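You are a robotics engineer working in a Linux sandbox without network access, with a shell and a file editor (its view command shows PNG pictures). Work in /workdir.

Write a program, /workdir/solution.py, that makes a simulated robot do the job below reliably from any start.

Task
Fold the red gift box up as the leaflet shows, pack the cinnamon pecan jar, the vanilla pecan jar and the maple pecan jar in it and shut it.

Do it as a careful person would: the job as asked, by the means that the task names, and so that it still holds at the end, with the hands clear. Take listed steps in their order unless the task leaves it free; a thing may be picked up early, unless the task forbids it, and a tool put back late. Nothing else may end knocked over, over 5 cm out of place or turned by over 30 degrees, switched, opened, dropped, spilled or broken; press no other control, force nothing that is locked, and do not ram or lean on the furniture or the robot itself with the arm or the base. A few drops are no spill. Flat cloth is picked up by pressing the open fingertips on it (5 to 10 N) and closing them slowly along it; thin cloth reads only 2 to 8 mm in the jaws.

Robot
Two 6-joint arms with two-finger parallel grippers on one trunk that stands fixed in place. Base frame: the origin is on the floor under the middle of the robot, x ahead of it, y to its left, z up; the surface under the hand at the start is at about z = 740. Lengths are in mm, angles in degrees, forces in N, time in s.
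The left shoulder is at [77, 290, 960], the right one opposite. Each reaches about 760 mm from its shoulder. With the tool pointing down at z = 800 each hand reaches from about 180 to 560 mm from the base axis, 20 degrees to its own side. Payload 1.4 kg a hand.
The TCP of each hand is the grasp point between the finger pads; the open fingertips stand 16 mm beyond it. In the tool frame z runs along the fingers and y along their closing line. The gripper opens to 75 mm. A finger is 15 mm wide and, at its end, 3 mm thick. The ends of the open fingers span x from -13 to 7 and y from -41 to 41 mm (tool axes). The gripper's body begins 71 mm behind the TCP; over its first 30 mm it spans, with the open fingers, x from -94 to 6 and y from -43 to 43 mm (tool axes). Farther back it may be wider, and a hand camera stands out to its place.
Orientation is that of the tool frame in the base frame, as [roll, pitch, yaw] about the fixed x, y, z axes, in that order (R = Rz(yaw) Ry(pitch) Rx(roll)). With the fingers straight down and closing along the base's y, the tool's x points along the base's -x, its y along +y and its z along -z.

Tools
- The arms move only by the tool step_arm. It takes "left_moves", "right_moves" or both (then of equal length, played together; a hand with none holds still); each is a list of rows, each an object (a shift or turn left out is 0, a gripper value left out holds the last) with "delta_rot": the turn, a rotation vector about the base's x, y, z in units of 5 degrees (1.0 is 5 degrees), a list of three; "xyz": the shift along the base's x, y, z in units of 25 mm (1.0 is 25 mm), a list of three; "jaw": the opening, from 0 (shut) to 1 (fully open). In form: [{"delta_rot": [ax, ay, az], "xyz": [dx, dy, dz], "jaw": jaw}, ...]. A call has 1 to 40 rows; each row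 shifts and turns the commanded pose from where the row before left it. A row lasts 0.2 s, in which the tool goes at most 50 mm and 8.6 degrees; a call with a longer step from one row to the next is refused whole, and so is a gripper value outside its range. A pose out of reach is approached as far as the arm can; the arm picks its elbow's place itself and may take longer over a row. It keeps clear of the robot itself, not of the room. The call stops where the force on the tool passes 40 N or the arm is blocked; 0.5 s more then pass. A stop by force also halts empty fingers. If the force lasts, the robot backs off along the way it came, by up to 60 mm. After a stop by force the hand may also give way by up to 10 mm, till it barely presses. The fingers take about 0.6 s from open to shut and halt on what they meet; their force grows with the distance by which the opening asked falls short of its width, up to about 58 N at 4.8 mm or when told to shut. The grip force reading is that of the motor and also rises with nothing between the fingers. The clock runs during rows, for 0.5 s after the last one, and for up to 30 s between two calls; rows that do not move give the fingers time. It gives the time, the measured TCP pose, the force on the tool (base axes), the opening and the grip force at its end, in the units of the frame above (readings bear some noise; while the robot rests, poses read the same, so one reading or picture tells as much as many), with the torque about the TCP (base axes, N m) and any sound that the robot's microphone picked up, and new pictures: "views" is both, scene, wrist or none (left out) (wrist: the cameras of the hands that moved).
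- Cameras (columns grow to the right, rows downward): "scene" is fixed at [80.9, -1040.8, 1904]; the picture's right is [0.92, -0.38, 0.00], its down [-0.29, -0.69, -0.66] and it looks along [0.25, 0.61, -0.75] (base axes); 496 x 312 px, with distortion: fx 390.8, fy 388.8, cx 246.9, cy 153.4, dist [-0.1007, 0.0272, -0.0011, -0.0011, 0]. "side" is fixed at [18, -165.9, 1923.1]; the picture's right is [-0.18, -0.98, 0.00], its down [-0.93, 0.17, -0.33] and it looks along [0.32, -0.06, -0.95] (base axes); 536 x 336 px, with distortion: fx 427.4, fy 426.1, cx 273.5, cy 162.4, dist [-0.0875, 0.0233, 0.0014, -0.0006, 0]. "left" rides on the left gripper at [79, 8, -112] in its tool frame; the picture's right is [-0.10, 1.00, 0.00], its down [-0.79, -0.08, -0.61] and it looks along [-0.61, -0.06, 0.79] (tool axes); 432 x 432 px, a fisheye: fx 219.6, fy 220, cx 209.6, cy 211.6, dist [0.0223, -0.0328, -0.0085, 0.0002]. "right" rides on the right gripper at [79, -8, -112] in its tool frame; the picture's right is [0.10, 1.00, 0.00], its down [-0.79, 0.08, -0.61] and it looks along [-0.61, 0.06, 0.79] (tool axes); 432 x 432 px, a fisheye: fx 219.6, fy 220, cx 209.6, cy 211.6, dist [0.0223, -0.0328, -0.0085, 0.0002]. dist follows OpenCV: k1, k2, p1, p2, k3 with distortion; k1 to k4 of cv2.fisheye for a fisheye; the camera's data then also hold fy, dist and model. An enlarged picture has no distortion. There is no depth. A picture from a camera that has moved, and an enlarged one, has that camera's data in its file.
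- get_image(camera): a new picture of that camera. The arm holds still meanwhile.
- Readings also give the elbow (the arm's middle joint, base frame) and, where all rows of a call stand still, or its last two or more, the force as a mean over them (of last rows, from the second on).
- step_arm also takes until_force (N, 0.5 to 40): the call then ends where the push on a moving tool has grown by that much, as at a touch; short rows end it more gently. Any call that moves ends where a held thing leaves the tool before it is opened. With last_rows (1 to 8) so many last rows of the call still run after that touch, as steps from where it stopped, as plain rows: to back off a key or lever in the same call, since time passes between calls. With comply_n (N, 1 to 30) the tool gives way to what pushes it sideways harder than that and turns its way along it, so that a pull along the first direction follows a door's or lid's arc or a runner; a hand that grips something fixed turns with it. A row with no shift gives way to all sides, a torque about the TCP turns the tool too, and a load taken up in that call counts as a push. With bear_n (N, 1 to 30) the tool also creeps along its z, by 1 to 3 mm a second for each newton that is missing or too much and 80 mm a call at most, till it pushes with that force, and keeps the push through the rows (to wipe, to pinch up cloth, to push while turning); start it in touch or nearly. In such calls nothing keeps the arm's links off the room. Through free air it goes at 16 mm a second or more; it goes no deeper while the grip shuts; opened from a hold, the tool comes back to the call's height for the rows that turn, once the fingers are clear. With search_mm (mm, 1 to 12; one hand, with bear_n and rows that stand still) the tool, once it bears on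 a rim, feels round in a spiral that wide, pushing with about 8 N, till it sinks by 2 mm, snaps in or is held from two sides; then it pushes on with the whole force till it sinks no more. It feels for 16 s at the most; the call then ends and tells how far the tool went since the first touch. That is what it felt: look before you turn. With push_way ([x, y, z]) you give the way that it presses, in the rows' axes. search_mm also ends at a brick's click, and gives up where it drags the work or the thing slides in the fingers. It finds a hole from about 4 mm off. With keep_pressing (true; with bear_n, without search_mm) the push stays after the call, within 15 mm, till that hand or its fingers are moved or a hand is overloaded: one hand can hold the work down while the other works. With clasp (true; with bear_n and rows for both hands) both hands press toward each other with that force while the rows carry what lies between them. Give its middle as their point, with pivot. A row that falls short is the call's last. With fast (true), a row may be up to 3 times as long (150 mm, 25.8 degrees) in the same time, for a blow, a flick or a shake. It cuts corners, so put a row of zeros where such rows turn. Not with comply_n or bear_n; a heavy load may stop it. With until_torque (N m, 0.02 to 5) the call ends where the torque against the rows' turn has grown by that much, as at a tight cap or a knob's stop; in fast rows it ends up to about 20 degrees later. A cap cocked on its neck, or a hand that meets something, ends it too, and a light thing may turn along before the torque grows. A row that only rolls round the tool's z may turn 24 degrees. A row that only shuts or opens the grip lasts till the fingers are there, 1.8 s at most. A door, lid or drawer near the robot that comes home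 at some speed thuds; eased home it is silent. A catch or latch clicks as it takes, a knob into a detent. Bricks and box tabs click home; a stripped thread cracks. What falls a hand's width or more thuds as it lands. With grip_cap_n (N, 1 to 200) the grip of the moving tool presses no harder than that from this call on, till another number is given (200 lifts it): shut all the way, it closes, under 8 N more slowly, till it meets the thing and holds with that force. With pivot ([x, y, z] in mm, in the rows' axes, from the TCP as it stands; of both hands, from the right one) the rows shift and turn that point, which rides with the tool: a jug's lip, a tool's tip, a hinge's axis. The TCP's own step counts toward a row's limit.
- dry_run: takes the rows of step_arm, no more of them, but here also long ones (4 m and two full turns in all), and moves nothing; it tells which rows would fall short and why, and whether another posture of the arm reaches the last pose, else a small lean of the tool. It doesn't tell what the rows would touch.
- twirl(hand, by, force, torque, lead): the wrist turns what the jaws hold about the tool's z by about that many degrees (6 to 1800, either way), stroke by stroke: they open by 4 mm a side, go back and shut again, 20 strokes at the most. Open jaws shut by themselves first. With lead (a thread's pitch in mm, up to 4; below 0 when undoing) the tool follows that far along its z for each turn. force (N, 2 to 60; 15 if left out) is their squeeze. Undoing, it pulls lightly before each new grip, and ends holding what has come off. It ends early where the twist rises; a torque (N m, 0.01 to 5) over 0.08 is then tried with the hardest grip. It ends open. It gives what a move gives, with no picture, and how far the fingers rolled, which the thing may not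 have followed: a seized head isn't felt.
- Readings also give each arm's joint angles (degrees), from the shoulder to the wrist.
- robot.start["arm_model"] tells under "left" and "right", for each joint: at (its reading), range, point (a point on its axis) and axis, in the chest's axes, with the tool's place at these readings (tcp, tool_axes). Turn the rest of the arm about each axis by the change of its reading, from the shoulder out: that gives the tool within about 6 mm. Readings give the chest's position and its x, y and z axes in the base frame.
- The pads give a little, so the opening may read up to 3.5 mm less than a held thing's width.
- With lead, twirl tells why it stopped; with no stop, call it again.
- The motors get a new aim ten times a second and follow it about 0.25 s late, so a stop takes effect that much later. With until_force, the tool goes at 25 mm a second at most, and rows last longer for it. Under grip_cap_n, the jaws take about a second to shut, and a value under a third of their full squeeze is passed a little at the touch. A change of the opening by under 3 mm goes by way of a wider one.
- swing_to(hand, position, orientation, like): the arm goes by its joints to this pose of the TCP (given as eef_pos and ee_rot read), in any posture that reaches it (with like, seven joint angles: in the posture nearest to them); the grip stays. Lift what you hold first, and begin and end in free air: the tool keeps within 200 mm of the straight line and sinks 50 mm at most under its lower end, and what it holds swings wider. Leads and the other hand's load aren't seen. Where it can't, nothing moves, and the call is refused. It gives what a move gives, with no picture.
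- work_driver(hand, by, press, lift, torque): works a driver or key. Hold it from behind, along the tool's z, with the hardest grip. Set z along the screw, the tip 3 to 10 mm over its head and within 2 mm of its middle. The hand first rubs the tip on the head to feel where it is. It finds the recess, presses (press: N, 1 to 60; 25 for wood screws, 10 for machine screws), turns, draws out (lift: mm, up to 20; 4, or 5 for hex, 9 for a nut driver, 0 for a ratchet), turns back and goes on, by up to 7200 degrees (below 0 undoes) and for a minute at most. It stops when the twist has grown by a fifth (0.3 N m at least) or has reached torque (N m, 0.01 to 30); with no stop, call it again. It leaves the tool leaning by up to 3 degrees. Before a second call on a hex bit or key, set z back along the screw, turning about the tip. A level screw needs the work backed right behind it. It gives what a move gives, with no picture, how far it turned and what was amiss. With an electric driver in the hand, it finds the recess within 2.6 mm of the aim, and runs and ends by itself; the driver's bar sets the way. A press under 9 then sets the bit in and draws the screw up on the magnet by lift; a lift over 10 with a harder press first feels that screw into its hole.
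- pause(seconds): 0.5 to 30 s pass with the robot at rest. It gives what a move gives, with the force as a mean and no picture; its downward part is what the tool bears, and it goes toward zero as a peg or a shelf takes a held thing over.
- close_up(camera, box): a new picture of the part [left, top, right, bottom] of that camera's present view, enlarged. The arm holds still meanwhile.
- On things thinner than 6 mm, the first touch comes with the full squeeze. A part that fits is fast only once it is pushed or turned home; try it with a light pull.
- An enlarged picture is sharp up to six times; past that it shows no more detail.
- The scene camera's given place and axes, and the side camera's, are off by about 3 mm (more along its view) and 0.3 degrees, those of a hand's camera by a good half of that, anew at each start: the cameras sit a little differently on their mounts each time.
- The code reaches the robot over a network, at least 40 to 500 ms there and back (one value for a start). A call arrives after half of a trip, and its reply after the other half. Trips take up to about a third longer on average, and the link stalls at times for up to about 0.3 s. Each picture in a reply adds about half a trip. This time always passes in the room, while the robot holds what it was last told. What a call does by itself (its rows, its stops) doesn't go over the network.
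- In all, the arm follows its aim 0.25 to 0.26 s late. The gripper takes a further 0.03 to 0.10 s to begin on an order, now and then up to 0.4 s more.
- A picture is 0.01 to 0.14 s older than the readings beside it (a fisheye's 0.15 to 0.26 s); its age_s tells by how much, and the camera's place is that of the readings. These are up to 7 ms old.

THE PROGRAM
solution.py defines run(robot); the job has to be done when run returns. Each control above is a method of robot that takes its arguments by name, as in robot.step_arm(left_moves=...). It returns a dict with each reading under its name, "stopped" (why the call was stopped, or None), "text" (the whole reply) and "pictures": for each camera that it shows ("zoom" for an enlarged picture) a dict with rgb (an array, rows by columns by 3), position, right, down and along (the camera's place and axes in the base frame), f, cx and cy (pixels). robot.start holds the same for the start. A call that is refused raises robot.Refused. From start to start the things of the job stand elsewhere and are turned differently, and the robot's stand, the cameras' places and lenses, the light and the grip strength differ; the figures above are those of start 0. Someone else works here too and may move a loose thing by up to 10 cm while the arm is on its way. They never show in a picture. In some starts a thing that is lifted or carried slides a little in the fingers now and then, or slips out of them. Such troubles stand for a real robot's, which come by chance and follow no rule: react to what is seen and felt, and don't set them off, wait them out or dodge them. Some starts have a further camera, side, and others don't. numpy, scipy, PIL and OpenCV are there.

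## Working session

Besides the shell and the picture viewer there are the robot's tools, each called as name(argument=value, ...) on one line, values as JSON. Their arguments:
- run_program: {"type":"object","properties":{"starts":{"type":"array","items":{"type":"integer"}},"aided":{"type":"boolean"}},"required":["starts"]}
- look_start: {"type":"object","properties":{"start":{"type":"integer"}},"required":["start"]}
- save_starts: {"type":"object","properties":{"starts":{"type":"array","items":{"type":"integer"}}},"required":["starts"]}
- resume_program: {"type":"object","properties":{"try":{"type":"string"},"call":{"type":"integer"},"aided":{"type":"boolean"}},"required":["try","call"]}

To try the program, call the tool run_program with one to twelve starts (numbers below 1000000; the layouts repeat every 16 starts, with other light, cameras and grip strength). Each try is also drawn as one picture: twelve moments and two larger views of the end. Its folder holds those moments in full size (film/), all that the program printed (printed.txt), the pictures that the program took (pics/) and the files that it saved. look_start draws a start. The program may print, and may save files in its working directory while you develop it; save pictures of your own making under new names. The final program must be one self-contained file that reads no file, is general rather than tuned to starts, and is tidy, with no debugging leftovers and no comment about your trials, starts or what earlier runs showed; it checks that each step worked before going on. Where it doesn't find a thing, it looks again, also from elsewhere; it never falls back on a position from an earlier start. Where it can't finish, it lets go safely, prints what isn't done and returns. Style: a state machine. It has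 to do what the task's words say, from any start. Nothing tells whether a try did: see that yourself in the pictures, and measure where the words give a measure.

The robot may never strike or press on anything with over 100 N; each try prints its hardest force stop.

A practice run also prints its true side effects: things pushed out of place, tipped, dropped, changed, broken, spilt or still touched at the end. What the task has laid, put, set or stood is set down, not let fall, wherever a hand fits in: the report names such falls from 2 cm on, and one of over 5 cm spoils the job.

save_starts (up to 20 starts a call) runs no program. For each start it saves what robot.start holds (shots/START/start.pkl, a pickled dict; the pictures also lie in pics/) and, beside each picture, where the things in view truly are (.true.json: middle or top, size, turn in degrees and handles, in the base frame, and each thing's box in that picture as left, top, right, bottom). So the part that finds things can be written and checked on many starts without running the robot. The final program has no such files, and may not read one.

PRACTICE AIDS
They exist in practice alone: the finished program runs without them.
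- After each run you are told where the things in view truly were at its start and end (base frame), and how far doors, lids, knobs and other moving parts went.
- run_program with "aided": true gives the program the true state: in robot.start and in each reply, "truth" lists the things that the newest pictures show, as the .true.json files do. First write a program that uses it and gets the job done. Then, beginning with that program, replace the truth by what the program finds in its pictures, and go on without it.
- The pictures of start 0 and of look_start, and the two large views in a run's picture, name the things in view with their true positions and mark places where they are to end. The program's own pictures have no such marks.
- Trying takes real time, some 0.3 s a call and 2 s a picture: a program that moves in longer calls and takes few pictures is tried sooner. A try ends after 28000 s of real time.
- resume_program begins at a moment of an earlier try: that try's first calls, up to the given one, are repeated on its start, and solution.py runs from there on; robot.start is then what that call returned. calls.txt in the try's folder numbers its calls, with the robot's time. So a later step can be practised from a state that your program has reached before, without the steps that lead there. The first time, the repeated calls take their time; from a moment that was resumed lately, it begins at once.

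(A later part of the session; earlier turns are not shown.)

```bash
cd /workdir; cat dev/base.py dev/model.py dev/see.py
```

```text
import numpy as np, cv2, pickle, time
from scipy.spatial.transform import Rotation as Rot
from scipy.optimize import least_squares

HANDS = ('left', 'right')
DOWN = np.diag([-1.0, 1.0, -1.0])
def rv(v): return Rot.from_rotvec(np.radians(np.asarray(v, float))).as_matrix()
def rx(a): return rv([a, 0, 0])
def ry(a): return rv([0, a, 0])
def rz(a): return rv([0, 0, a])
def logr(R): return np.degrees(Rot.from_matrix(R).as_rotvec())
def unit(v): v = np.asarray(v, float); return v / np.linalg.norm(v)
def V(*a): return np.array(a, float)
def read_pose(r, h):
    return np.array(r[h + '_eef_pos'], float), Rot.from_euler('xyz', r[h + '_ee_rot'], degrees=True).as_matrix()

class Cam:
    def __init__(s, p):
        s.rgb = p.get('rgb'); s.pos = np.array(p['position'], float)
        R = np.array([p['right'], p['down'], p['along']], float).T
        u, _, vt = np.linalg.svd(R); s.R = u @ vt
        s.f = V(p['f'], p.get('fy', p['f'])); s.c = V(p['cx'], p['cy'])
        s.model = p.get('model'); s.dist = np.array(p.get('dist', np.zeros(5)), float)
    def pix(s, d):
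        if s.model == 'fisheye':
            r = np.hypot(d[..., 0], d[..., 1]) + 1e-9; t = np.minimum(np.arctan2(r, d[..., 2]), 1.35); k = s.dist; t2 = t * t
            td = t * (1 + t2 * (k[0] + t2 * (k[1] + t2 * (k[2] + t2 * k[3]))))
            return d[..., :2] * (td / r)[..., None] * s.f + s.c
        z = np.maximum(d[..., 2], 1e-3); x = d[..., 0] / z; y = d[..., 1] / z
        if s.model:
            k1, k2, p1, p2, k3 = s.dist; r2 = np.minimum(x * x + y * y, 2.5); g = 1 + r2 * (k1 + r2 * (k2 + r2 * k3))
            x, y = x * g + 2 * p1 * x * y + p2 * (r2 + 2 * x * x), y * g + p1 * (r2 + 2 * y * y) + 2 * p2 * x * y
        return np.stack([x, y], -1) * s.f + s.c
    def project(s, P): return s.pix((np.asarray(P, float) - s.pos) @ s.R)
    def dirs(s, uv):
        uv = np.asarray(uv, float); n = (uv - s.c) / s.f
        if s.model == 'fisheye':
            td = np.linalg.norm(n, axis=-1) + 1e-9; t = td.copy(); k = s.dist
            for _ in range(12):
                t2 = np.minimum(t * t, 1.8); t = td / (1 + t2 * (k[0] + t2 * (k[1] + t2 * (k[2] + t2 * k[3]))))
            return np.concatenate([n * (np.sin(t) / td)[..., None], np.cos(t)[..., None]], -1)
        d = np.concatenate([n, np.ones(n.shape[:-1] + (1,))], -1)
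        if s.model:
            for _ in range(10): d[..., :2] += (uv - s.pix(d)) / s.f
        return d / np.linalg.norm(d, axis=-1, keepdims=True)
    def rays(s, uv): return s.dirs(uv) @ s.R.T
    def on_plane(s, uv, z):
        d = s.rays(uv); return s.pos + d * ((z - s.pos[2]) / d[..., 2])[..., None]

def axrot(a, deg):
    t = np.radians(deg); K = np.array([[0, -a[2], a[1]], [a[2], 0, -a[0]], [-a[1], a[0], 0]])
    return np.eye(3) + np.sin(t) * K + (1 - np.cos(t)) * K @ K
class Arm:
    J = [0, 1, 3, 4, 5, 6]
    def __init__(s, m, chest=(0, 0, 960)):
        s.at = np.array(m['at'])[s.J]; s.range = np.array(m['range'])[s.J]
        s.point = np.array(m['point'])[s.J] + chest; s.axis = np.array([unit(m['axis'][j]) for j in s.J])
        s.tcp = np.array(m['tcp']) + chest; u, _, vt = np.linalg.svd(np.array(m['tool_axes']).T); s.R0 = u @ vt
    def fk(s, q):
        R = np.eye(3); t = np.zeros(3); P = []; A = []
        for i in range(6):
            P.append(R @ s.point[i] + t); A.append(R @ s.axis[i])
            Q = axrot(s.axis[i], q[i] - s.at[i]); t = t + R @ (s.point[i] - Q @ s.point[i]); R = R @ Q
        return R @ s.tcp + t, R @ s.R0, np.array(P), np.array(A)
    def ik(s, p, R, q=None):
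        q = (s.at if q is None else q).copy()
        for _ in range(60):
            p0, R0, P, A = s.fk(q); e = np.r_[p - p0, 200 * np.radians(logr(R @ R0.T))]
            if np.linalg.norm(e) < 0.05: break
            Jm = np.vstack([np.cross(A, p0 - P).T, 200 * A.T])
            dq = np.degrees(np.linalg.solve(Jm.T @ Jm + 30 * np.eye(6), Jm.T @ e)); dq *= min(1, 20 / max(np.abs(dq).max(), 1e-9))
            q = np.clip(q + dq, s.range[:, 0], s.range[:, 1])
        return q, np.linalg.norm(e)
TABLE = 740.0
def _panels():
    def both(half): return half + [(x, -y) for x, y in half[::-1]]
    P = {'base': (None, None, None, both([(-56.5, 103.2), (56.5, 103.2)])),
         'front': ('base', (-56.5, 0), (-1, 0), both([(-56.5, 100.7), (-121.7, 100.7), (-121.7, 11), (-116.2, 9.5), (-112.2, 5.5), (-110.7, 0.5)])),
         'back': ('base', (56.5, 0), (1, 0), both([(56.5, 100.7), (121.7, 100.7)])),
         'lid': ('back', (121.7, 0), (1, 0), both([(121.7, 92.5), (231.6, 92.5)])),
         'flap': ('lid', (231.6, 0), (1, 0), both([(231.6, 87.7), (266, 87.7), (275.2, 85.9), (283, 80.7), (288.2, 72.9), (290, 63.7)]))}
    ear = [(60, 100), (60, 148), (64, 152), (103.5, 152), (118, 127), (119.5, 100)]
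    for k, s in (('L', 1), ('R', -1)):
        def side(poly): return [(x, s * y) for x, y in poly]
        P['outer' + k] = ('base', (0, s * 103.2), (0, s), side([(-56.5, 103.2), (-58, 109), (-58, 168.6), (58, 168.6), (58, 109), (56.5, 103.2)]))
        P['top' + k] = ('outer' + k, (0, s * 168.2), (0, s), side([(-53.7, 168.2), (-53.7, 175.1), (53.7, 175.1), (53.7, 168.2)]))
        P['inner' + k] = ('top' + k, (0, s * 175.1), (0, s), side([(-53.7, 175.1), (-51, 238.2), (51, 238.2), (53.7, 175.1)]))
        P['fear' + k] = ('front', (0, s * 100), (0, s), side([(-x, y) for x, y in ear]))
        P['bear' + k] = ('back', (0, s * 100), (0, s), side(ear))
        P['wing' + k] = ('lid', (0, s * 92), (0, s), side([(124.5, 92), (125.5, 103), (129, 113), (135, 123), (144, 132), (171, 148), (205, 148), (224.5, 92)]))
    return P
PANELS = _panels()
CREASES = [n for n in PANELS if n != 'base']

def frames(ang):
    """Each panel's (R, t): flat sheet coordinates (z = 0 mid-card) to box coordinates (z = 0 on the table)."""
    F = {'base': (np.eye(3), V(0, 0, 1.5))}
    for n in CREASES:
        par, h, o, _ = PANELS[n]; R, t = F[par]; h = V(h[0], h[1], 0)
        Q = axrot((o[1], -o[0], 0), ang.get(n, 0.0)); F[n] = (R @ Q, t + R @ (h - Q @ h))
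    return F

def _samples(gap=5.0):
    idx, pts, nrm = [], [], []
    for i, (n, (_, _, _, poly)) in enumerate(PANELS.items()):
        poly = np.array(poly, float); sg = np.sign(cv2.contourArea(poly.astype('f4'), True))
        for a, b in zip(poly, np.roll(poly, -1, 0)):
            L = np.linalg.norm(b - a); k = int(round(L / gap)); d = (b - a) / L
            for t in (np.arange(k) + .5) / max(k, 1):
                idx.append(i); pts.append(np.r_[a + t * (b - a), 0]); nrm.append([sg * d[1], -sg * d[0], 0])
    return np.array(idx), np.array(pts), np.array(nrm)
S_IDX, S_PTS, S_NRM = _samples()
def _masks():
    M = np.zeros((len(PANELS), 900, 1000), np.uint8)
    for m, (_, _, _, poly) in zip(M, PANELS.values()):
        cv2.fillPoly(m, [np.round((np.array(poly)[:, ::-1] + (250, 140)) * 2).astype('i4')], 1)
    return M
MASKS = _masks()
def inside(i, xy):
    return MASKS[i][np.clip(np.round((xy[..., 0] + 140) * 2), 0, 899).astype(int), np.clip(np.round((xy[..., 1] + 250) * 2), 0, 999).astype(int)] > 0
def first_hit(F, eye, D):
    """Distance along each unit ray D from eye (box coordinates) to the first panel."""
    best = np.full(len(D), np.inf)
    for i, (R, t) in enumerate(F.values()):
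        e = (eye - t) @ R; d = D @ R; k = (np.sign(e[2]) * 1.5 - e[2]) / (d[:, 2] + 1e-12)
        best = np.where((k > 0) & (k < best) & inside(i, e[:2] + k[:, None] * d[:, :2]), k, best)
    return best
def redness(rgb):
    a = rgb.astype('f4'); c = a[..., 0] - 2 * a[..., 1] + a[..., 2]
    return c, c / (a.sum(-1) + 30)
def sample(img, uv): return cv2.remap(img, uv[..., 0].astype('f4'), uv[..., 1].astype('f4'), cv2.INTER_LINEAR, borderMode=cv2.BORDER_REPLICATE)
class Box:
    """Where the box lies and how far each crease is folded."""
    def __init__(s, x, y, yaw, ang=None):
        s.x, s.y, s.yaw = x, y, yaw; s.ang = dict.fromkeys(CREASES, 0.0); s.ang.update(ang or {})
    @property
    def R(s): return rz(s.yaw)
    @property
    def t(s): return V(s.x, s.y, TABLE)
    def world(s, p): return np.asarray(p, float) @ s.R.T + s.t
    def local(s, p): return (np.asarray(p, float) - s.t) @ s.R
    def vec(s): return np.r_[s.x, s.y, s.yaw, [s.ang[n] for n in CREASES]]
    @staticmethod
    def of(v): return Box(v[0], v[1], v[2], dict(zip(CREASES, v[3:])))
    def placed(s):
        F = frames(s.ang); Rb = axrot((0, 0, 1), s.yaw)
        return Rb @ np.array([f[0] for f in F.values()]), np.array([f[1] for f in F.values()]) @ Rb.T + s.t

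def put(placed, idx, pts): return np.einsum('nij,nj->ni', placed[0][idx], pts) + placed[1][idx]

def outline_matches(cam, box, rad):
    """Points of the box's outline in this view, each with the red-to-background edge found near it."""
    pl = box.placed(); F = frames(box.ang); eye = box.local(cam.pos)
    face = np.sign(((cam.pos - pl[1]) * pl[0][:, :, 2]).sum(1))
    pts = S_PTS + np.outer(face[S_IDX], (0, 0, 1.5))
    u = cam.project(put(pl, S_IDX, pts)); t = cam.project(put(pl, S_IDX, pts + np.cross(S_NRM, (0, 0, 1)))) - u
    n = np.c_[t[:, 1], -t[:, 0]] / (np.linalg.norm(t, axis=1)[:, None] + 1e-9)
    n *= np.sign(((cam.project(put(pl, S_IDX, pts + S_NRM)) - u) * n).sum(1))[:, None]
    H, W = cam.rgb.shape[:2]
    ok = (u > 4).all(1) & (u < (W - 5, H - 5)).all(1) & ((put(pl, S_IDX, pts) - cam.pos) @ cam.R[:, 2] > 20)
    if cam.model == 'fisheye': ok &= np.linalg.norm(u - cam.c, axis=1) < 215
    i = np.flatnonzero(ok)
    for px in (1.5, 4):
        i = i[np.isinf(first_hit(F, eye, cam.rays(u[i] + px * n[i]) @ box.R))]
    if not len(i): return i, pts[i], u[i], n[i], 0
    u, n = u[i], n[i]
    if not hasattr(cam, 'red'): cam.red = redness(cam.rgb) + (cam.rgb[..., 1].astype('f4'),)
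    ks = np.arange(-rad - 2.5, rad + 2.51, .5); L = u[:, None] + ks[None, :, None] * n[:, None]
    C, rho, G = (sample(im, L) for im in cam.red)
    good = (rho[:, :-10] > .17) & (rho[:, 10:] < .08) & (G[:, 10:] > np.maximum(G[:, :-10] * 1.2, 70))
    k = np.argmax(np.where(good, (rho[:, 3:-7] - rho[:, 7:-3]) - np.abs(ks[5:-5]) * .002, -9), 1); j = np.arange(len(k)); ok = good[j, k]
    Wn = np.stack([C[j, k + m] for m in range(11)], 1); d = np.maximum(Wn[:, :-1] - Wn[:, 1:], 0) ** 2 + 1e-6
    off = ks[k] + (d * (np.arange(10) * .5 + .25)).sum(1) / d.sum(1)
    return S_IDX[i[ok]], pts[i[ok]], (u + n * off[:, None])[ok], n[ok], len(i)

def fit_box(cams, box, sd_box, sd_cams, radii=(12, 8, 5, 3, 3)):
    """Refines the box, and the cameras in place, from the outline. Returns the box, its spread, the cameras' covariances and the matches per view."""
    nb = 3 + len(CREASES); x0 = np.r_[box.vec(), np.zeros(6 * len(cams))]; x = x0.copy()
    sd = np.r_[sd_box, np.ravel([[a] * 3 + [b] * 3 for a, b in sd_cams])]; free = np.flatnonzero(sd > 0)
    home = [(c.pos.copy(), c.R.copy()) for c in cams]
    def set_cams(x):
        for k, c in enumerate(cams):
            c.pos = home[k][0] + x[nb + 6 * k:nb + 6 * k + 3]; c.R = rv(x[nb + 6 * k + 3:nb + 6 * k + 6]) @ home[k][1]
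    def resid(x):
        set_cams(x); pl = Box.of(x[:nb]).placed()
        return np.concatenate([((c.project(put(pl, m[0], m[1])) - m[2]) * m[3]).sum(1) for c, m in zip(cams, M)])
    for rad in radii:
        set_cams(x); M = [outline_matches(c, Box.of(x[:nb]), rad) for c in cams]
        r0 = resid(x); J = np.stack([(resid(x + .01 * (np.arange(len(x)) == k)) - r0) / .01 for k in free], 1); dx = np.zeros(len(free))
        for it in range(8):
            w = 1 / (1 + ((r0 + J @ dx) / (rad / (1 + .7 * it))) ** 2) / (rad / 3) ** 2
            A = J.T @ (J * w[:, None]) + np.diag(sd[free] ** -2.0)
            dx = np.linalg.solve(A, -J.T @ (w * r0) - (x - x0)[free] / sd[free] ** 2)
        x[free] += dx
    r = np.abs(resid(x)); cov = np.zeros((len(x), len(x))); cov[np.ix_(free, free)] = np.linalg.inv(A)
    hits = [int((p < 1.5).sum()) for p in np.split(r, np.cumsum([len(m[0]) for m in M])[:-1])]
    return Box.of(x[:nb]), np.sqrt(np.diag(cov))[:nb], [cov[nb + 6 * k:nb + 6 * k + 6, nb + 6 * k:nb + 6 * k + 6] for k in range(len(cams))], hits
```

```bash
cd /workdir; cat dev/move.py dev/exp.py dev/fold.py dev/e9.py
```

```text
TIP, NOSE = (0, 0, 16), (6.5, 0, 16)
UP = V(0, 0, 1)
def lean_and_spin(R, side):
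    axis = np.cross(UP, -R[:, 2]); lean = axis / (np.linalg.norm(axis) + 1e-12) * np.degrees(np.arccos(np.clip(-R[2, 2], -1, 1)))
    Q = rv(-lean) @ R @ DOWN
    return V(lean[0], lean[1], (np.degrees(np.arctan2(Q[1, 0], Q[0, 0])) + 40 * side + 180) % 360 - 180 - 40 * side)
def axes(w): return rv((w[0], w[1], 0)) @ rz(w[2]) @ DOWN
def goal(box, hand, p, out=0, back=0, spin=0, jaw=0, on=TIP, push=(0, 0, 0)):
    s = hand.side; m = V(1, s, 1); R = box.R @ rx(-s * out) @ ry(-back) @ rz(s * spin) @ DOWN
    return box.world(m * p) - R @ (m * on), R, jaw, box.R @ (m * push)
class Hand:
    """One arm: its kinematics, its calibration and the pose it was last sent to."""
    PRIOR = V(1.5, 1.5, 1.5, 4, 4, 4, 15, 15, 15, 1.5, 1.5)
    STIFF = V(250, 350, 330, 13, 12.5, 10)
    push = np.zeros(3)
    def __init__(s, name, start):
        s.name = name; s.arm = Arm(start['arm_model'][name], start['chest position'])
        s.info = np.diag(s.PRIOR ** -2.0); s.sum = s.info @ np.r_[np.zeros(9), 1, 1.5]; s.cal = np.zeros(11)
        s.jaw = start[name + '_opening']; s.nudge = np.zeros(3); s.update(start); s.rebase()
    @property
    def side(s): return 1 if s.name == 'left' else -1
    def point(s, on=TIP):
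        p, R = s.pose(); return p + R @ (V(*on) * (1, s.side, 1))
    def update(s, r):
        s.read = read_pose(r, s.name); s.q = np.array(r[s.name + '_joint angles'])[Arm.J]
        s.force = np.array(r[s.name + '_force']); s.opening = r[s.name + '_opening']
    def rebase(s):
        s.cmd = s.read; s.aim = s.pose(); s.bias = np.zeros(6); s.push = np.zeros(3)
    def sag(s, q):
        p, R, P, A = s.arm.fk(q); com = p + R @ V(-44, 0, -130)
        return V(*[0.0069 * A[j] @ np.cross(com - P[j], (0, 0, -1)) for j in (3, 4)])
    def offsets(s, q): return s.cal[:6] + np.r_[0, 0, 0, s.cal[9:] * s.sag(q), 0]
    def pose(s):
        q = s.arm.ik(*s.read, s.q)[0]; p0, R0 = s.arm.fk(q)[:2]; p, R = s.arm.fk(q + s.offsets(q))[:2]
        return s.read[0] + p - p0 + s.cal[6:9] + s.nudge, R @ R0.T @ s.read[1]
    def to_read(s, p, R, q, push):
        p = p - s.cal[6:9] - s.nudge; off = s.offsets(q); s.arm.range += off[:, None]
        qt, miss = s.arm.ik(p, R, q + off); s.arm.range -= off[:, None]
        q = qt - s.offsets(qt); pr, Rr, P, A = s.arm.fk(q)
        pr, Rr = s.arm.fk(q + np.degrees(np.cross(A, pr + 16 * Rr[:, 2] - P) @ push / 1000 / s.STIFF))[:2]
        return pr, Rr, q, miss
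    def camera(s, pic):
        c = Cam(pic); p, R = s.pose(); Q = R @ s.read[1].T
        c.pos = p + Q @ (c.pos - s.read[0]); c.R = Q @ c.R; return c
    def learn(s, before, cam, cov):
        p, R = s.pose(); w = logr(cam.R @ before.R.T); seen = cam.pos + rv(w) @ (p - before.pos)
        p0, _, P, A = s.arm.fk(s.q + s.offsets(s.q)); J = np.vstack([np.radians(np.cross(A, p0 - P).T), A.T])
        X = np.c_[J, np.eye(6)[:, :3], J[:, 3:5] * s.sag(s.q)]; err = np.r_[seen - p + s.nudge, w]
        W = np.linalg.inv(np.diag(V(1, 1, 1, .25, .25, .25) ** 2) + cov)
        s.info += X.T @ W @ X; s.sum += X.T @ W @ (err + X @ s.cal); s.cal = np.linalg.solve(s.info, s.sum)
        s.aim = s.pose(); s.bias = np.r_[s.cmd[0] - s.read[0], logr(s.cmd[1] @ s.read[1].T)]
        return err

class Rig:
    """Both arms, moved along paths of true poses."""
    def __init__(s, robot):
        s.robot = robot; s.r = robot.start; s.hands = {h: Hand(h, s.r) for h in HANDS}
    def take(s, r):
        s.r = r
        for h in s.hands.values(): h.update(r)
    def go(s, paths, step=35.0, turn=8.0, **options):
        """paths: for each hand a list of (position, axes, opening, push); lists are played together."""
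        count = max(len(p) for p in paths.values())
        paths = {h: list(p) + [p[-1]] * (count - len(p)) for h, p in paths.items()}
        rows = {h: [] for h in paths}; q = {h: h.q for h in paths}
        for k in range(count):
            first = {h: np.r_[h.aim[0], lean_and_spin(h.aim[1], h.side), h.jaw, h.push] for h in paths}
            legs = {h: np.r_[p[k][0], lean_and_spin(p[k][1], h.side), p[k][2], p[k][3]] - first[h] for h, p in paths.items()}
            n = int(max(max(np.linalg.norm(d[:3]) / step, np.linalg.norm(d[3:6]) / turn, np.linalg.norm(d[7:]) / 8) for d in legs.values()) + .99) or 1
            for t in np.arange(1, n + 1) / n:
                steps = {}
                for h in paths:
                    v = first[h] + t * legs[h]; h.aim = v[:3], axes(v[3:6]); h.jaw = v[6]; h.push = v[7:]
                    p, R, q[h], miss = h.to_read(*h.aim, q[h], h.push); p = p + h.bias[:3]; R = rv(h.bias[3:]) @ R
                    if miss > 2: print('  REACH', h.name, round(miss, 1), q[h])
                    steps[h] = p - h.cmd[0], logr(R @ h.cmd[1].T); h.cmd = p, R
                parts = int(max(max(np.linalg.norm(d) / 49, np.linalg.norm(w) / 8.5) for d, w in steps.values())) + 1
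                for h, (d, w) in steps.items():
                    rows[h] += [{'xyz': (d / 25 / parts).tolist(), 'delta_rot': (w / 5 / parts).tolist(), 'jaw': float(np.clip(h.jaw / 75, 0, 1))}] * parts
        for k in range(0, len(next(iter(rows.values()))), 40):
            s.take(s.robot.step_arm(**{h.name + '_moves': r[k:k + 40] for h, r in rows.items()}, **options))
            if s.r['stopped'] or 'out of reach' in s.r['text']:
                for h in paths: h.rebase()
                return False
        record(s)
        return True
    def settle(s, hands, tol=1.0, tries=3):
        for _ in range(tries):
            todo = {}
            for h in hands:
                p, R = h.pose(); err = np.r_[h.aim[0] - p, logr(h.aim[1] @ R.T)]
                if np.abs(err[:3]).max() > tol or np.abs(err[3:]).max() > 1.5:
                    h.bias += .9 * np.clip(err, -15, 15); todo[h] = [(*h.aim, h.jaw, h.push)]
            if not todo: return
            s.go(todo)
    def shift(s, moves, jaw=None, push=None, **options):
        return s.go({h: [(h.aim[0] + d, h.aim[1], h.jaw if jaw is None else jaw, h.push if push is None else push)] for h, d in moves.items()}, **options)
    def travel(s, goals, height):
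        """Up, over at a height that clears the work, and down."""
        def raised(p, R, jaw): return p + UP * max(TABLE + height - (p + 16 * R[:, 2])[2], 0), R, jaw, np.zeros(3)
        ok = s.go({h: [raised(*h.aim, h.jaw), raised(*g[:3]), g] for h, g in goals.items()}); s.settle(goals); return ok
    def land(s, hands, drop, force):
        """Sets the fingertips down by drop and presses with that force."""
        s.shift({h: -drop * UP for h in hands}, step=6); s.shift({h: 0 * UP for h in hands}, push=-min(force, 16) * UP)
        for _ in range(6):
            lack = {h: force - h.force[2] for h in hands if abs(force - h.force[2]) > 2.5}
            if not lack: break
            s.shift({h: -UP * np.clip((f - force - h.push[2]) / 2.2, -5, 4) for h, f in lack.items()}, push=-force * UP)
        return not lack
    def wrist(s, name): return s.hands[name].camera(s.robot.get_image(camera=name)['pictures'][name])
import copy
np.set_printoptions(precision=1, suppress=True, linewidth=200)
LOG = open('log.txt', 'w')
def print(*a): LOG.write(' '.join(str(x) for x in a) + '\n'); LOG.flush()
NAMES = {'front wall': 'front', 'back wall': 'back', 'lid': 'lid', 'tuck flap': 'flap'}
for _a, _b in (('left', 'L'), ('right', 'R')):
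    NAMES.update({_a + ' ' + k: v + _b for k, v in {'outer wall': 'outer', 'wall top': 'top', 'inner wall': 'inner', 'front ear': 'fear', 'back ear': 'bear', 'lid wing': 'wing'}.items()})
class Spy:
    def __init__(s, robot): s._r = robot; s.start = robot.start; s.Refused = robot.Refused; s.n = 0; s.T = {}; s.note(robot.start)
    def note(s, r):
        for t in r.get('truth') or []: s.T[t['name']] = t
        for line in (r.get('text') or '').split('\n'):
            if line and not line.startswith(('taken', 'time', 'left_', 'right_', 'chest', 'left joints', 'right joints', 'truth', 'stops so far')) and 'picture' not in line[:40] and 'times; it has' not in line: print('   >', s.n, line.replace('the force on the tool changed by as much as was asked', 'TOUCH').split('; the commanded')[0][:170])
    def __getattr__(s, k):
        def f(**kw):
            r = getattr(s._r, k)(**kw); s.n += 1; s.note(r); return r
        return f
    def angles(s): return {NAMES[k[13:]]: t['now'] for k, t in s.T.items() if k[13:] in NAMES}
    def box(s):
        t = s.T['red gift box']; return Box(t['centre'][0], t['centre'][1], t['yaw'] + 90, s.angles())
def zoom(rig, name, P, half):
    c = rig.fixed[name]; u = c.project(P); w = half * c.f[0] / np.linalg.norm(P - c.pos); H, W = c.size
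    return rig.robot.close_up(camera=name, box=[int(max(u[0] - w * 1.6, 0)), int(max(u[1] - w, 0)), int(min(u[0] + w * 1.6, W)), int(min(u[1] + w, H))])['pictures']['zoom']
def snap(rig, tag, P=(20, 0, 40), half=170, cams=('scene',), wrists=(), expect={}):
    sp = rig.robot; b = rig.box; old = dict(b.ang); sp.T = {k: v for k, v in sp.T.items() if k[13:] not in NAMES}; got = {}
    tell(rig, tag, b)
    for c in cams: got[c] = Cam(zoom(rig, c, b.world(P), half))
    for h in wrists: got[h] = rig.wrist(h)
    for k, c in got.items(): cv2.imwrite('%03d_%s_%s.png' % (sp.n, tag, k), c.rgb[:336, :, ::-1])
    new = sp.angles(); old.update(expect); old.update(new)
    if 'red gift box' in sp.T:
        t = sp.T['red gift box']; b.x, b.y, b.yaw, b.ang = t['centre'][0], t['centre'][1], t['yaw'] + 90, old
        print('#', sp.n, tag, 't', rig.r.get('time'), 'box', *[int(v) for v in t['centre'] + [t['yaw'] + 90, t['tilt']]], ' '.join('%s=%d' % (k, v) for k, v in sorted(new.items()) if abs(v) > 1.5))
    pickle.dump((got, b, new), open('%03d_%s.pkl' % (sp.n, tag), 'wb'))
def tell(rig, tag, box):
    o = ''
    for n, h in rig.hands.items():
        p = h.point(); f = lambda v: ','.join('%d' % round(x) for x in v)
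        o += ' | %s %s e %s F %s o%d' % (n[0], f(box.local(p)), f((p - h.aim[0] - 16 * h.aim[1][:, 2]) @ box.R), f(h.force @ box.R), h.opening)
    print('  ', tag + o)
def record(rig):
    with open('joints.pkl', 'ab') as f:
        for n, h in rig.hands.items(): pickle.dump((n, h.q, h.read, h.cmd, h.force, rig.r[n + '_moment'], h.push), f)
def keep(rig, name='state'):
    pickle.dump((rig.hands, rig.fixed, rig.box, rig.robot.n), open('%s.pkl' % name, 'wb')); print('KEEP', name, rig.robot.n)
def begin(robot, saved=None):
    sp = Spy(robot)
    if saved:
        rig = Rig.__new__(Rig); rig.robot = sp; rig.hands, rig.fixed, rig.box, sp.n = pickle.load(open('/workdir/runs/' + saved + '.pkl', 'rb')); rig.take(sp.pause(seconds=.5)); return rig
    rig = Rig(sp); rig.fixed = {k: Cam(v) for k, v in robot.start['pictures'].items() if k not in HANDS}
    for c in rig.fixed.values(): c.size = c.rgb.shape[:2]; c.rgb = None
    box = rig.box = sp.box()
    def look():
        for n, h in rig.hands.items():
            c = rig.wrist(n); c0 = copy.copy(c)
            _, _, cov, hits = fit_box([c], box, np.zeros(19), [(15, 5)], (30, 24, 16, 10, 6, 4, 3))
            if hits[0] > 80: print('cal', n, hits, h.learn(c0, c, cov[0]))
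    for x, y, z, a, b_, c_ in ((330, 130, 900, 0, 0, 0), (330, 100, 830, -30, 0, -50), (400, 130, 830, -10, -30, 20), (280, 150, 830, 15, 15, -20), (330, 140, 830, 0, 0, -80)):
        rig.go({rig.hands[n]: [(V(x, sg * y + box.y / 2, z), rx(sg * a) @ ry(b_) @ rz(sg * c_) @ DOWN, 0, np.zeros(3))] for n, sg in (('left', 1), ('right', -1))}); look()
    for h in rig.hands.values(): print(h.cal)
    return rig
def relook(rig, hands):
    for h in hands:
        c = rig.wrist(h.name); c0 = copy.copy(c); _, _, cov, hits = fit_box([c], rig.box, np.zeros(19), [(5, 2)])
        if hits[0] > 50:
            aim = h.aim; print('   relook', h.name, hits, h.learn(c0, c, cov[0])); rig.go({h: [(*aim, h.jaw, h.push)]})
def cs(a): return np.cos(np.radians(a)), np.sin(np.radians(a))
def crease_moment(width, angle):
    """N mm that a crease of this width takes at its first fold to that angle."""
    return 0.02 * width * min(angle, 5.7 + 0.43 * angle)

def hold(rig, h, x, y, height=40, **attitude):
    rig.travel({h: goal(rig.box, h, (x, y, 13), **attitude)}, height); return rig.land([h], 10, 27)

def flat_fold(rig, h, tag, hinge, outward, length, width, thrust, stops, attitude, height=40):
    box = rig.box; hinge = V(*hinge, 1.5); o = V(*outward, 0); r = length * .82; on = attitude(0)['on']
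    def at(a):
        c, s = cs(a); along = o * c + UP * s; normal = UP * c - o * s; m = crease_moment(width, a)
        if a <= 55: p = hinge + length * along - 1.5 * UP; f = normal * m / length - along * thrust * (1 - a / 110)
        elif a <= 90: p = hinge + o * (length * c + 1.5) + UP * (r - 1.5); f = normal * m / length - along * thrust * (90 - a) / 70
        else: p = hinge + r * along - 1.5 * normal; f = normal * m / r
        return goal(box, h, p, push=f, **attitude(a))
    rig.travel({h: goal(box, h, hinge + o * (length + 4) + 8.5 * UP, **attitude(0))}, height); relook(rig, [h])
    rig.land([h], 10, 6); p, R, j, f = at(0); p[2] = h.aim[0][2]; rig.go({h: [(p, R, j, f - 4 * UP)]})
    for _ in range(10):
        print('   ease', box.local(h.point(on)), h.force @ box.R)
        if h.force[2] < 2.5: break
        rig.shift({h: UP * np.clip((h.force[2] - 2) / 3.5, 1, 3)})
    p, R, j, f = at(0); miss = p[2] - h.aim[0][2] + 1.5; h.nudge = h.nudge + miss * UP; h.aim = p, R; h.push = f; print('   miss', miss)
    a0 = 0
    for a1 in stops:
        rig.go({h: [at(a) for a in np.linspace(a0, a1, int((a1 - a0) / (8 if a0 else 2)) + 2)[1:]]}); a0 = a1
        snap(rig, '%s%d' % (tag, a1), hinge * (1, h.side, 20), 110, expect={tag: a1})
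    rig.go({h: [at(a)[:3] + (np.zeros(3),) for a in (150, 125, 100, 70)]}); rig.shift({h: 40 * UP}); h.aim = h.aim[0] - h.nudge, h.aim[1]; h.nudge = np.zeros(3)
    snap(rig, tag + 'rest', hinge * (1, h.side, 20), 110, expect={tag: 90})

def drag(rig, target):
    box = rig.box; hands = list(rig.hands.values()); att = dict(out=10, back=10)
    rig.travel({h: goal(box, h, (20, 85, 13), **att) for h in hands}, 60); rig.land(hands, 10, 12)
    grips = {h: (box.local(h.aim[0]), box.R.T @ h.aim[1]) for h in hands}; a = V(box.x, box.y, box.yaw); paths = {h: [] for h in hands}
    for t in np.linspace(0, 1, 5):
        b, ahead = Box(*(a + t * (target - a))), Box(*(a + (t + .01) * (target - a)))
        for h, (p, R) in grips.items(): paths[h].append((b.world(p), b.R @ R, 0, 5 * unit(ahead.world(p) - b.world(p)) - 12 * UP))
    rig.go(paths, step=15); tell(rig, 'dragged', box); rig.shift({h: 0 * UP for h in hands}, push=-12 * UP); rig.shift({h: 25 * UP for h in hands}, push=0 * UP, step=10)
def run(robot):
    rig = begin(robot, '024_start9/held'); box = rig.box; L, R = rig.hands['left'], rig.hands['right']
    flat_fold(rig, R, 'front', (-56.5, 35), (-1, 0), 65.2, 200, 8, (20, 50, 90, 140, 178), lambda a: dict(out=np.interp(a, (40, 110), (0, 33)), back=np.interp(a, (0, 90, 150), (4, 4, -6)), spin=-90, jaw=75, on=(0, -37.5, 16)))
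    keep(rig, 'front')
    flat_fold(rig, R, 'bearR', (84, 100), (0, 1), 52, 60, 5, (25, 55, 90, 178), lambda a: dict(out=np.interp(a, (0, 120, 170), (4, 4, 4)), back=np.interp(a, (40, 100), (0, 22)), spin=0, jaw=(j := np.interp(a, (90, 150), (75, 35))), on=(0, j / 2, 16)), height=90)
    keep(rig, 'bear')
```

```bash
cd /workdir; grep -l grip_cap dev/e*.py; cat dev/e5.py dev/e6.py; ls runs; for r in 018 019 020; do echo == $r; grep -v '^cal' runs/${r}_*/log.txt | cut -c1-170 | head -24; done
```

```text
dev/e7.py
dev/e8.py
def run(robot):
    rig = begin(robot, '006_start0/state'); box = rig.box; L, Rt = rig.hands['left'], rig.hands['right']
    RL = rx(-8)
    RR = rz(90); at = (0, -3, 16)
    def T(x, z, R=RR): return tip(box, (x, -65, z), R, 0, at)
    def arc(r, a, R=RR): return T(-56.5 - r * np.cos(np.radians(a)), r * np.sin(np.radians(a)), R)
    def see(tag): print('   tip', box.local(Rt.pose()[0] + Rt.pose()[1] @ at), Rt.force @ box.R); snap(rig, tag, (-60, 0, 20), 110, ('side',))
    rig.go({'left': [tip(box, (40, 70, 12), RL, 30)], 'right': [tip(box, (0, -240, 50), rx(0), 0), T(-127, 8)]}); rig.settle(HANDS)
    rig.go({'left': [tip(box, (40, 70, -3), RL)], 'right': [T(-127, -1)]})
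    rig.go({'right': [T(-116, 0)] + [arc(60, a) for a in (5, 10, 20, 30, 40)]}, step=4); see('a40')
    rig.go({'right': [arc(80, 35)]}); see('rel40')
    a0 = rig.robot.angles().get('front', 20); R2 = ry(-35) @ rz(90)
    for top in (90, 120, 150):
        rig.go({'right': [T(-135, 80, R2), arc(80, max(a0 - 20, 3), R2), arc(58, max(a0 - 20, 3), R2)] + [arc(56, a, R2 if a < 100 else RR) for a in np.linspace(a0, top, 6)]}, step=15); see('a%d' % top)
        rig.go({'right': [arc(56, top - 25), arc(85, top - 40)]}); see('rel%d' % top)
        a0 = rig.robot.angles().get('front', 20)
    rig.robot.pause(seconds=8); see('later')
    keep(rig)
def run(robot):
    rig = begin(robot); box = rig.box; L, Rt = rig.hands['left'], rig.hands['right']; keep(rig)
    RL = rx(-8)
    RR = ry(-40) @ rz(90); at = (0, 37.5, 16)
    def T(x, z, R=RR): return tip(box, (x, -65, z), R, 75, at)
    def arc(r, a, R=RR): return T(-56.5 - r * np.cos(np.radians(a)), r * np.sin(np.radians(a)), R)
    def where(t): print('   tip', t, box.local(Rt.pose()[0] + Rt.pose()[1] @ at), Rt.force @ box.R)
    def see(tag): where(tag); snap(rig, tag, (-60, 0, 20), 110, ('scene',), ['right'])
    rig.go({'left': [tip(box, (40, 85, 12), RL, 30)], 'right': [T(-126, 8)]}); rig.settle(HANDS)
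    rig.go({'left': [tip(box, (40, 85, -3), RL)], 'right': [T(-126, -2)]}); where('down')
    rig.go({'right': [T(-116, 0)]}, step=3); where('push')
    rig.go({'right': [T(-114, 3)]}, step=2); where('push2')
    rig.go({'right': [T(-108, 6)]}, step=2); see('in')
    rig.go({'right': [arc(52, a) for a in (10, 20, 30, 40)]}, step=8); see('a40')
    rig.go({'right': [arc(52, 6)]}); see('rel40')
    for top in (90, 125):
        rig.go({'right': [arc(52, a, RR if a < 100 else ry(-15) @ rz(90)) for a in np.linspace(30, top, 5)]}, step=15); see('a%d' % top)
        rig.go({'right': [arc(52, a) for a in np.linspace(top - 20, 30, 4)]}); see('rel%d' % top)
    rig.robot.pause(seconds=5); see('later')
    keep(rig, 'front')
002_start2
003_start2
004_start2
005_start0
006_start0
007_start0
008_start0
009_start9
010_start9
011_start9
012_start9
013_start9
014_start9
015_start9
016_start9
017_start9
018_start9
019_start9
020_start9
021_start9
022_start9
023_start9
024_start9
025_start9
026_start9
027_start9
== 018
# 52 s t 70.8 box [389.0, 29.0, 742.0] 8.0 0 front=7
   tip press [-48.8 -45.7   4. ] [-0.5 -0.3 18.4] 74.9 0.0 [-0.4 -2.2  0. ] [0.03, 0.49, 0.0]
   tip squeeze [-51.  -46.3   4.1] [-6.  -1.3 15.2] 69.0 11.1 [-0.9 -2.1 -0.1] [0.13, -0.37, 0.07]
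   tip a10 [-55.3 -46.8   4. ] [-0.3  3.1 13. ] 61.2 15.2 [-0.7 10.2 -0.4] [0.01, -0.38, 0.05]
# 61 a10 t 82.5 box [390.0, 29.0, 741.0] 8.0 0 front=18
   tip a20 [-55.4 -47.1   4.4] [-4.1 -0.   9.2] 61.2 15.2 [-0.6 20.2 -0.3] [0.08, -0.43, 0.16]
# 63 a20 t 84.6 box [390.0, 29.0, 741.0] 8.0 0 front=28
   tip a31 [-55.7 -46.8   4.9] [-4.5 -0.1  8.2] 60.2 9.0 [-0.9 31.6 -0.3] [0.19, -0.41, 0.28]
# 65 a31 t 86.8 box [390.0, 29.0, 741.0] 8.0 0 front=40
   tip w55 [-54.9 -47.    4.7] [-3.6 -0.6 11. ] 60.2 8.6 [-0.9 32.9 -0.4] [0.2, -0.42, 0.2]
# 67 w55 t 88.8 box [390.0, 29.0, 741.0] 8.0 0 front=41
   tip w40 [-49.5 -45.8   4.1] [-14.5  -7.   19.6] 59.4 15.6 [-0.8 32.5 -3.4] [1.06, -1.44, 0.2]
# 69 w40 t 91.3 box [399.0, 27.0, 741.0] 4.0 0 front=40
   tip open [-52.1 -45.4   3.6] [ 5.   2.6 11.8] 74.5 0.0 [-0.2 31.8 -1.6] [0.07, -0.37, -0.06]
# 71 open t 93.5 box [398.0, 27.0, 742.0] 5.0 0 front=17
   tip up [-51.4 -55.4   4.1] [ 0.6  1.5 13.5] 74.6 0.1 [-2.5  5.2 -0.8] [0.08, -0.38, 0.03]
# 73 up t 96.7 box [398.0, 27.0, 742.0] 5.0 0 front=16
KEEP front 73
   tip shut5 [-46.9 -57.5   3.8] [-8.   0.3 19.3] 60.7 11.2 [-3.   9.7 -1.6] [0.11, -0.37, 0.14]
# 75 shut5 t 99.5 box [401.0, 27.0, 742.0] 5.0 0 front=20
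   tip rel [-48.8 -54.8   4.2] [ 0.4  1.4 12.7] 74.6 0.0 [-2.5  4.6 -0.9] [0.09, -0.35, -0.03]
# 77 rel t 102.8 box [401.0, 27.0, 742.0] 5.0 0 front=14
   tip shut20 [-47.  -57.3   3. ] [-6.8 -2.1 14. ] 60.8 9.4 [-2.7 24.7 -1.3] [0.24, -0.37, 0.22]
# 79 shut20 t 106.3 box [400.0, 27.0, 741.0] 4.0 0 front=34
== 019
# 75 s t 98.5 box [398.0, 27.0, 742.0] 5.0 0 front=16
   > 76 left hand out of reach, approached as far as the arm can: row 10 (row 10: the arm would meet the other arm; short by 21.0 mm and 0.0 degrees)
   87 a30 l tip [-38.2 113.1  47.6] err [0.4 0.1 0.4] F [ 0.5 -0.   1.4] o 50.0
   87 a30 r tip [-71.5 -80.5  17.8] err [-3.2 -5.5 -2.7] F [-0.4  0.1 -2.2] o 74.8
# 88 a30 t 116.9 box [407.0, 18.0, 742.0] 7.0 0 front=17
   89 a60 l tip [-38.3 113.2  47.5] err [0.3 0.2 0.3] F [-0.  -0.3 -0.1] o 50.0
   89 a60 r tip [-46.6 -79.3  43.7] err [-2.1 -4.3 -0.6] F [-3.3 -2.2  0.8] o 74.9
# 90 a60 t 119.4 box [410.0, 18.0, 742.0] 7.0 0 front=17
   91 rel60 l tip [-38.1 113.5  47.4] err [0.6 0.5 0.2] F [-1.2  0.4  0.5] o 50.0
   91 rel60 r tip [-116.   -81.6   43.6] err [-1.5 -6.6 -0.7] F [ 2.1  1.6 -2. ] o 74.9
# 92 rel60 t 123.1 box [410.0, 18.0, 742.0] 7.0 0 front=17
   94 a90 l tip [-44.8 125.2  47.4] err [0.7 0.5 0.2] F [-0.7  0.4  0.6] o 50.0
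   94 a90 r tip [-17.1 -80.5  55.1] err [-1.1 -5.5  0.1] F [-4.2 -2.4  0. ] o 74.9
# 95 a90 t 127.9 box [418.0, 18.0, 742.0] 8.0 0 front=18
   96 rel90 l tip [-44.8 125.2  47.3] err [0.7 0.5 0.1] F [-1.4  0.3 -0.1] o 50.0
   96 rel90 r tip [-88.4 -80.7  54.4] err [-2.4 -5.7 -0.6] F [ 2.8  2.5 -1.9] o 74.9
# 97 rel90 t 131.7 box [418.0, 18.0, 742.0] 8.0 0 front=18
   > 107 right hand out of reach, approached as far as the arm can: row 8 (row 8: the arm would meet the other arm; short by 4.0 mm and 0.0 degrees)
   107 a110 l tip [19.8 71.1 -1.1] err [-0.2  1.1 15.4] F [ 1.8  0.1 24.2] o 49.8
   107 a110 r tip [-44.  -86.2  53.5] err [-0. -0. -0.] F [-7.4 -3.1 -1.5] o 75.0
# 108 a110 t 146.0 box [421.0, 18.0, 741.0] 10.0 0 front=61
   109 rel110 l tip [19.7 71.1 -1.1] err [-0.3  1.1 15.3] F [ 1.5 -0.3 24.9] o 49.8
   109 rel110 r tip [-95.1 -80.4  51.3] err [18.9  5.9 -2.2] F [ 2.9  2.5 -0.8] o 74.8
# 110 rel110 t 149.7 box [421.0, 18.0, 741.0] 10.0 0 front=28
== 020
# 120 s t 171.6 box [422.0, 18.0, 741.0] 10.0 0 front=30
  stiff l dq [-0.32, -1.43, -0.89, 2.9, -0.36, 0.89] tau [-0.78, -10.18, -4.93, 0.88, -0.06, 0.15]
  stiff r dq [-0.26, 0.57, -0.46, -2.3, 1.13, -1.05] tau [0.65, -0.26, 0.79, 0.81, -0.33, 0.24]
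  stiff l dq [-0.54, -0.08, 0.31, -0.17, -0.18, -0.55] tau [-0.07, -0.02, 0.96, 0.8, -0.02, 0.1]
  stiff r dq [-0.2, 0.2, 0.12, -4.91, 2.47, 0.3] tau [-0.22, -0.65, 0.84, 0.81, -0.06, 0.08]
  stiff l dq [-0.68, -1.51, -0.15, 1.78, -0.9, 0.2] tau [-1.5, -8.48, -2.16, 1.21, -0.29, 0.2]
  stiff r dq [-0.36, 0.48, -0.62, -5.91, 2.1, 0.54] tau [-0.42, -0.52, -0.96, -0.52, 0.13, -0.07]
   133 a90 l tip [40.9 26.   4. ] err [ 5.9 -4.  12.4] F [ 6.2  8.6 21.1] o 0.1
   133 a90 r tip [-65.4 -34.2  45.9] err [-49.4 -14.2  -5.6] F [-19.   -4.7   2.1] o 73.6
# 134 a90 t 191.7 box [420.0, 20.0, 741.0] 6.0 0 front=13
  stiff l dq [-1.15, -1.2, -0.23, -0.52, -1.28, 3.86] tau [-5.0, -8.02, -4.02, 0.23, -0.19, 0.78]
  stiff r dq [0.35, 0.22, 0.59, 3.69, 0.07, -1.46] tau [3.04, 0.97, 5.27, 3.36, -0.61, -0.2]
   135 rel90 l tip [42.7 25.8  3.9] err [ 7.7 -4.2 12.2] F [ 0.2  6.7 21.9] o 0.1
   135 rel90 r tip [-78.1 -22.4  19.7] err [-4.5 -2.4 -2.5] F [ 2.7  0.6 -0.5] o 74.8
# 136 rel90 t 194.9 box [421.0, 20.0, 741.0] 6.0 0 front=11
   139 a120 l tip [46.7 24.   4. ] err [13.1 -6.2 12.3] F [-1.1  3.3 16.6] o 0.1
   139 a120 r tip [-39.6 -23.4  43.5] err [-8.1 -3.4 -1.4] F [-3.1 -1.6  0.1] o 0.0
# 140 a120 t 201.5 box [431.0, 16.0, 741.0] 10.0 0 front=21
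  stiff l dq [-0.73, -1.13, -0.17, -1.9, -0.26, 0.26] tau [-1.02, -6.88, -3.23, -0.31, -0.23, 0.08]
  stiff r dq [-0.15, 0.22, -0.17, -4.91, 1.87, 1.04] tau [0.22, 0.57, 1.33, 0.88, -0.09, 0.18]
   141 rel120 l tip [46.8 23.9  3.9] err [13.2 -6.4 12.2] F [-0.9  4.5 17.3] o 0.1
   141 rel120 r tip [-111.5  -22.7   29.2] err [-5.5 -2.7 -3.1] F [ 2.3  1.4 -1.6] o 0.0
# 142 rel120 t 205.1 box [431.0, 16.0, 741.0] 10.0 0 front=20
   143 a150 l tip [39.3 26.1  3.8] err [12.8 -7.4 12.2] F [ 2.3  5.3 15. ] o 0.1
```

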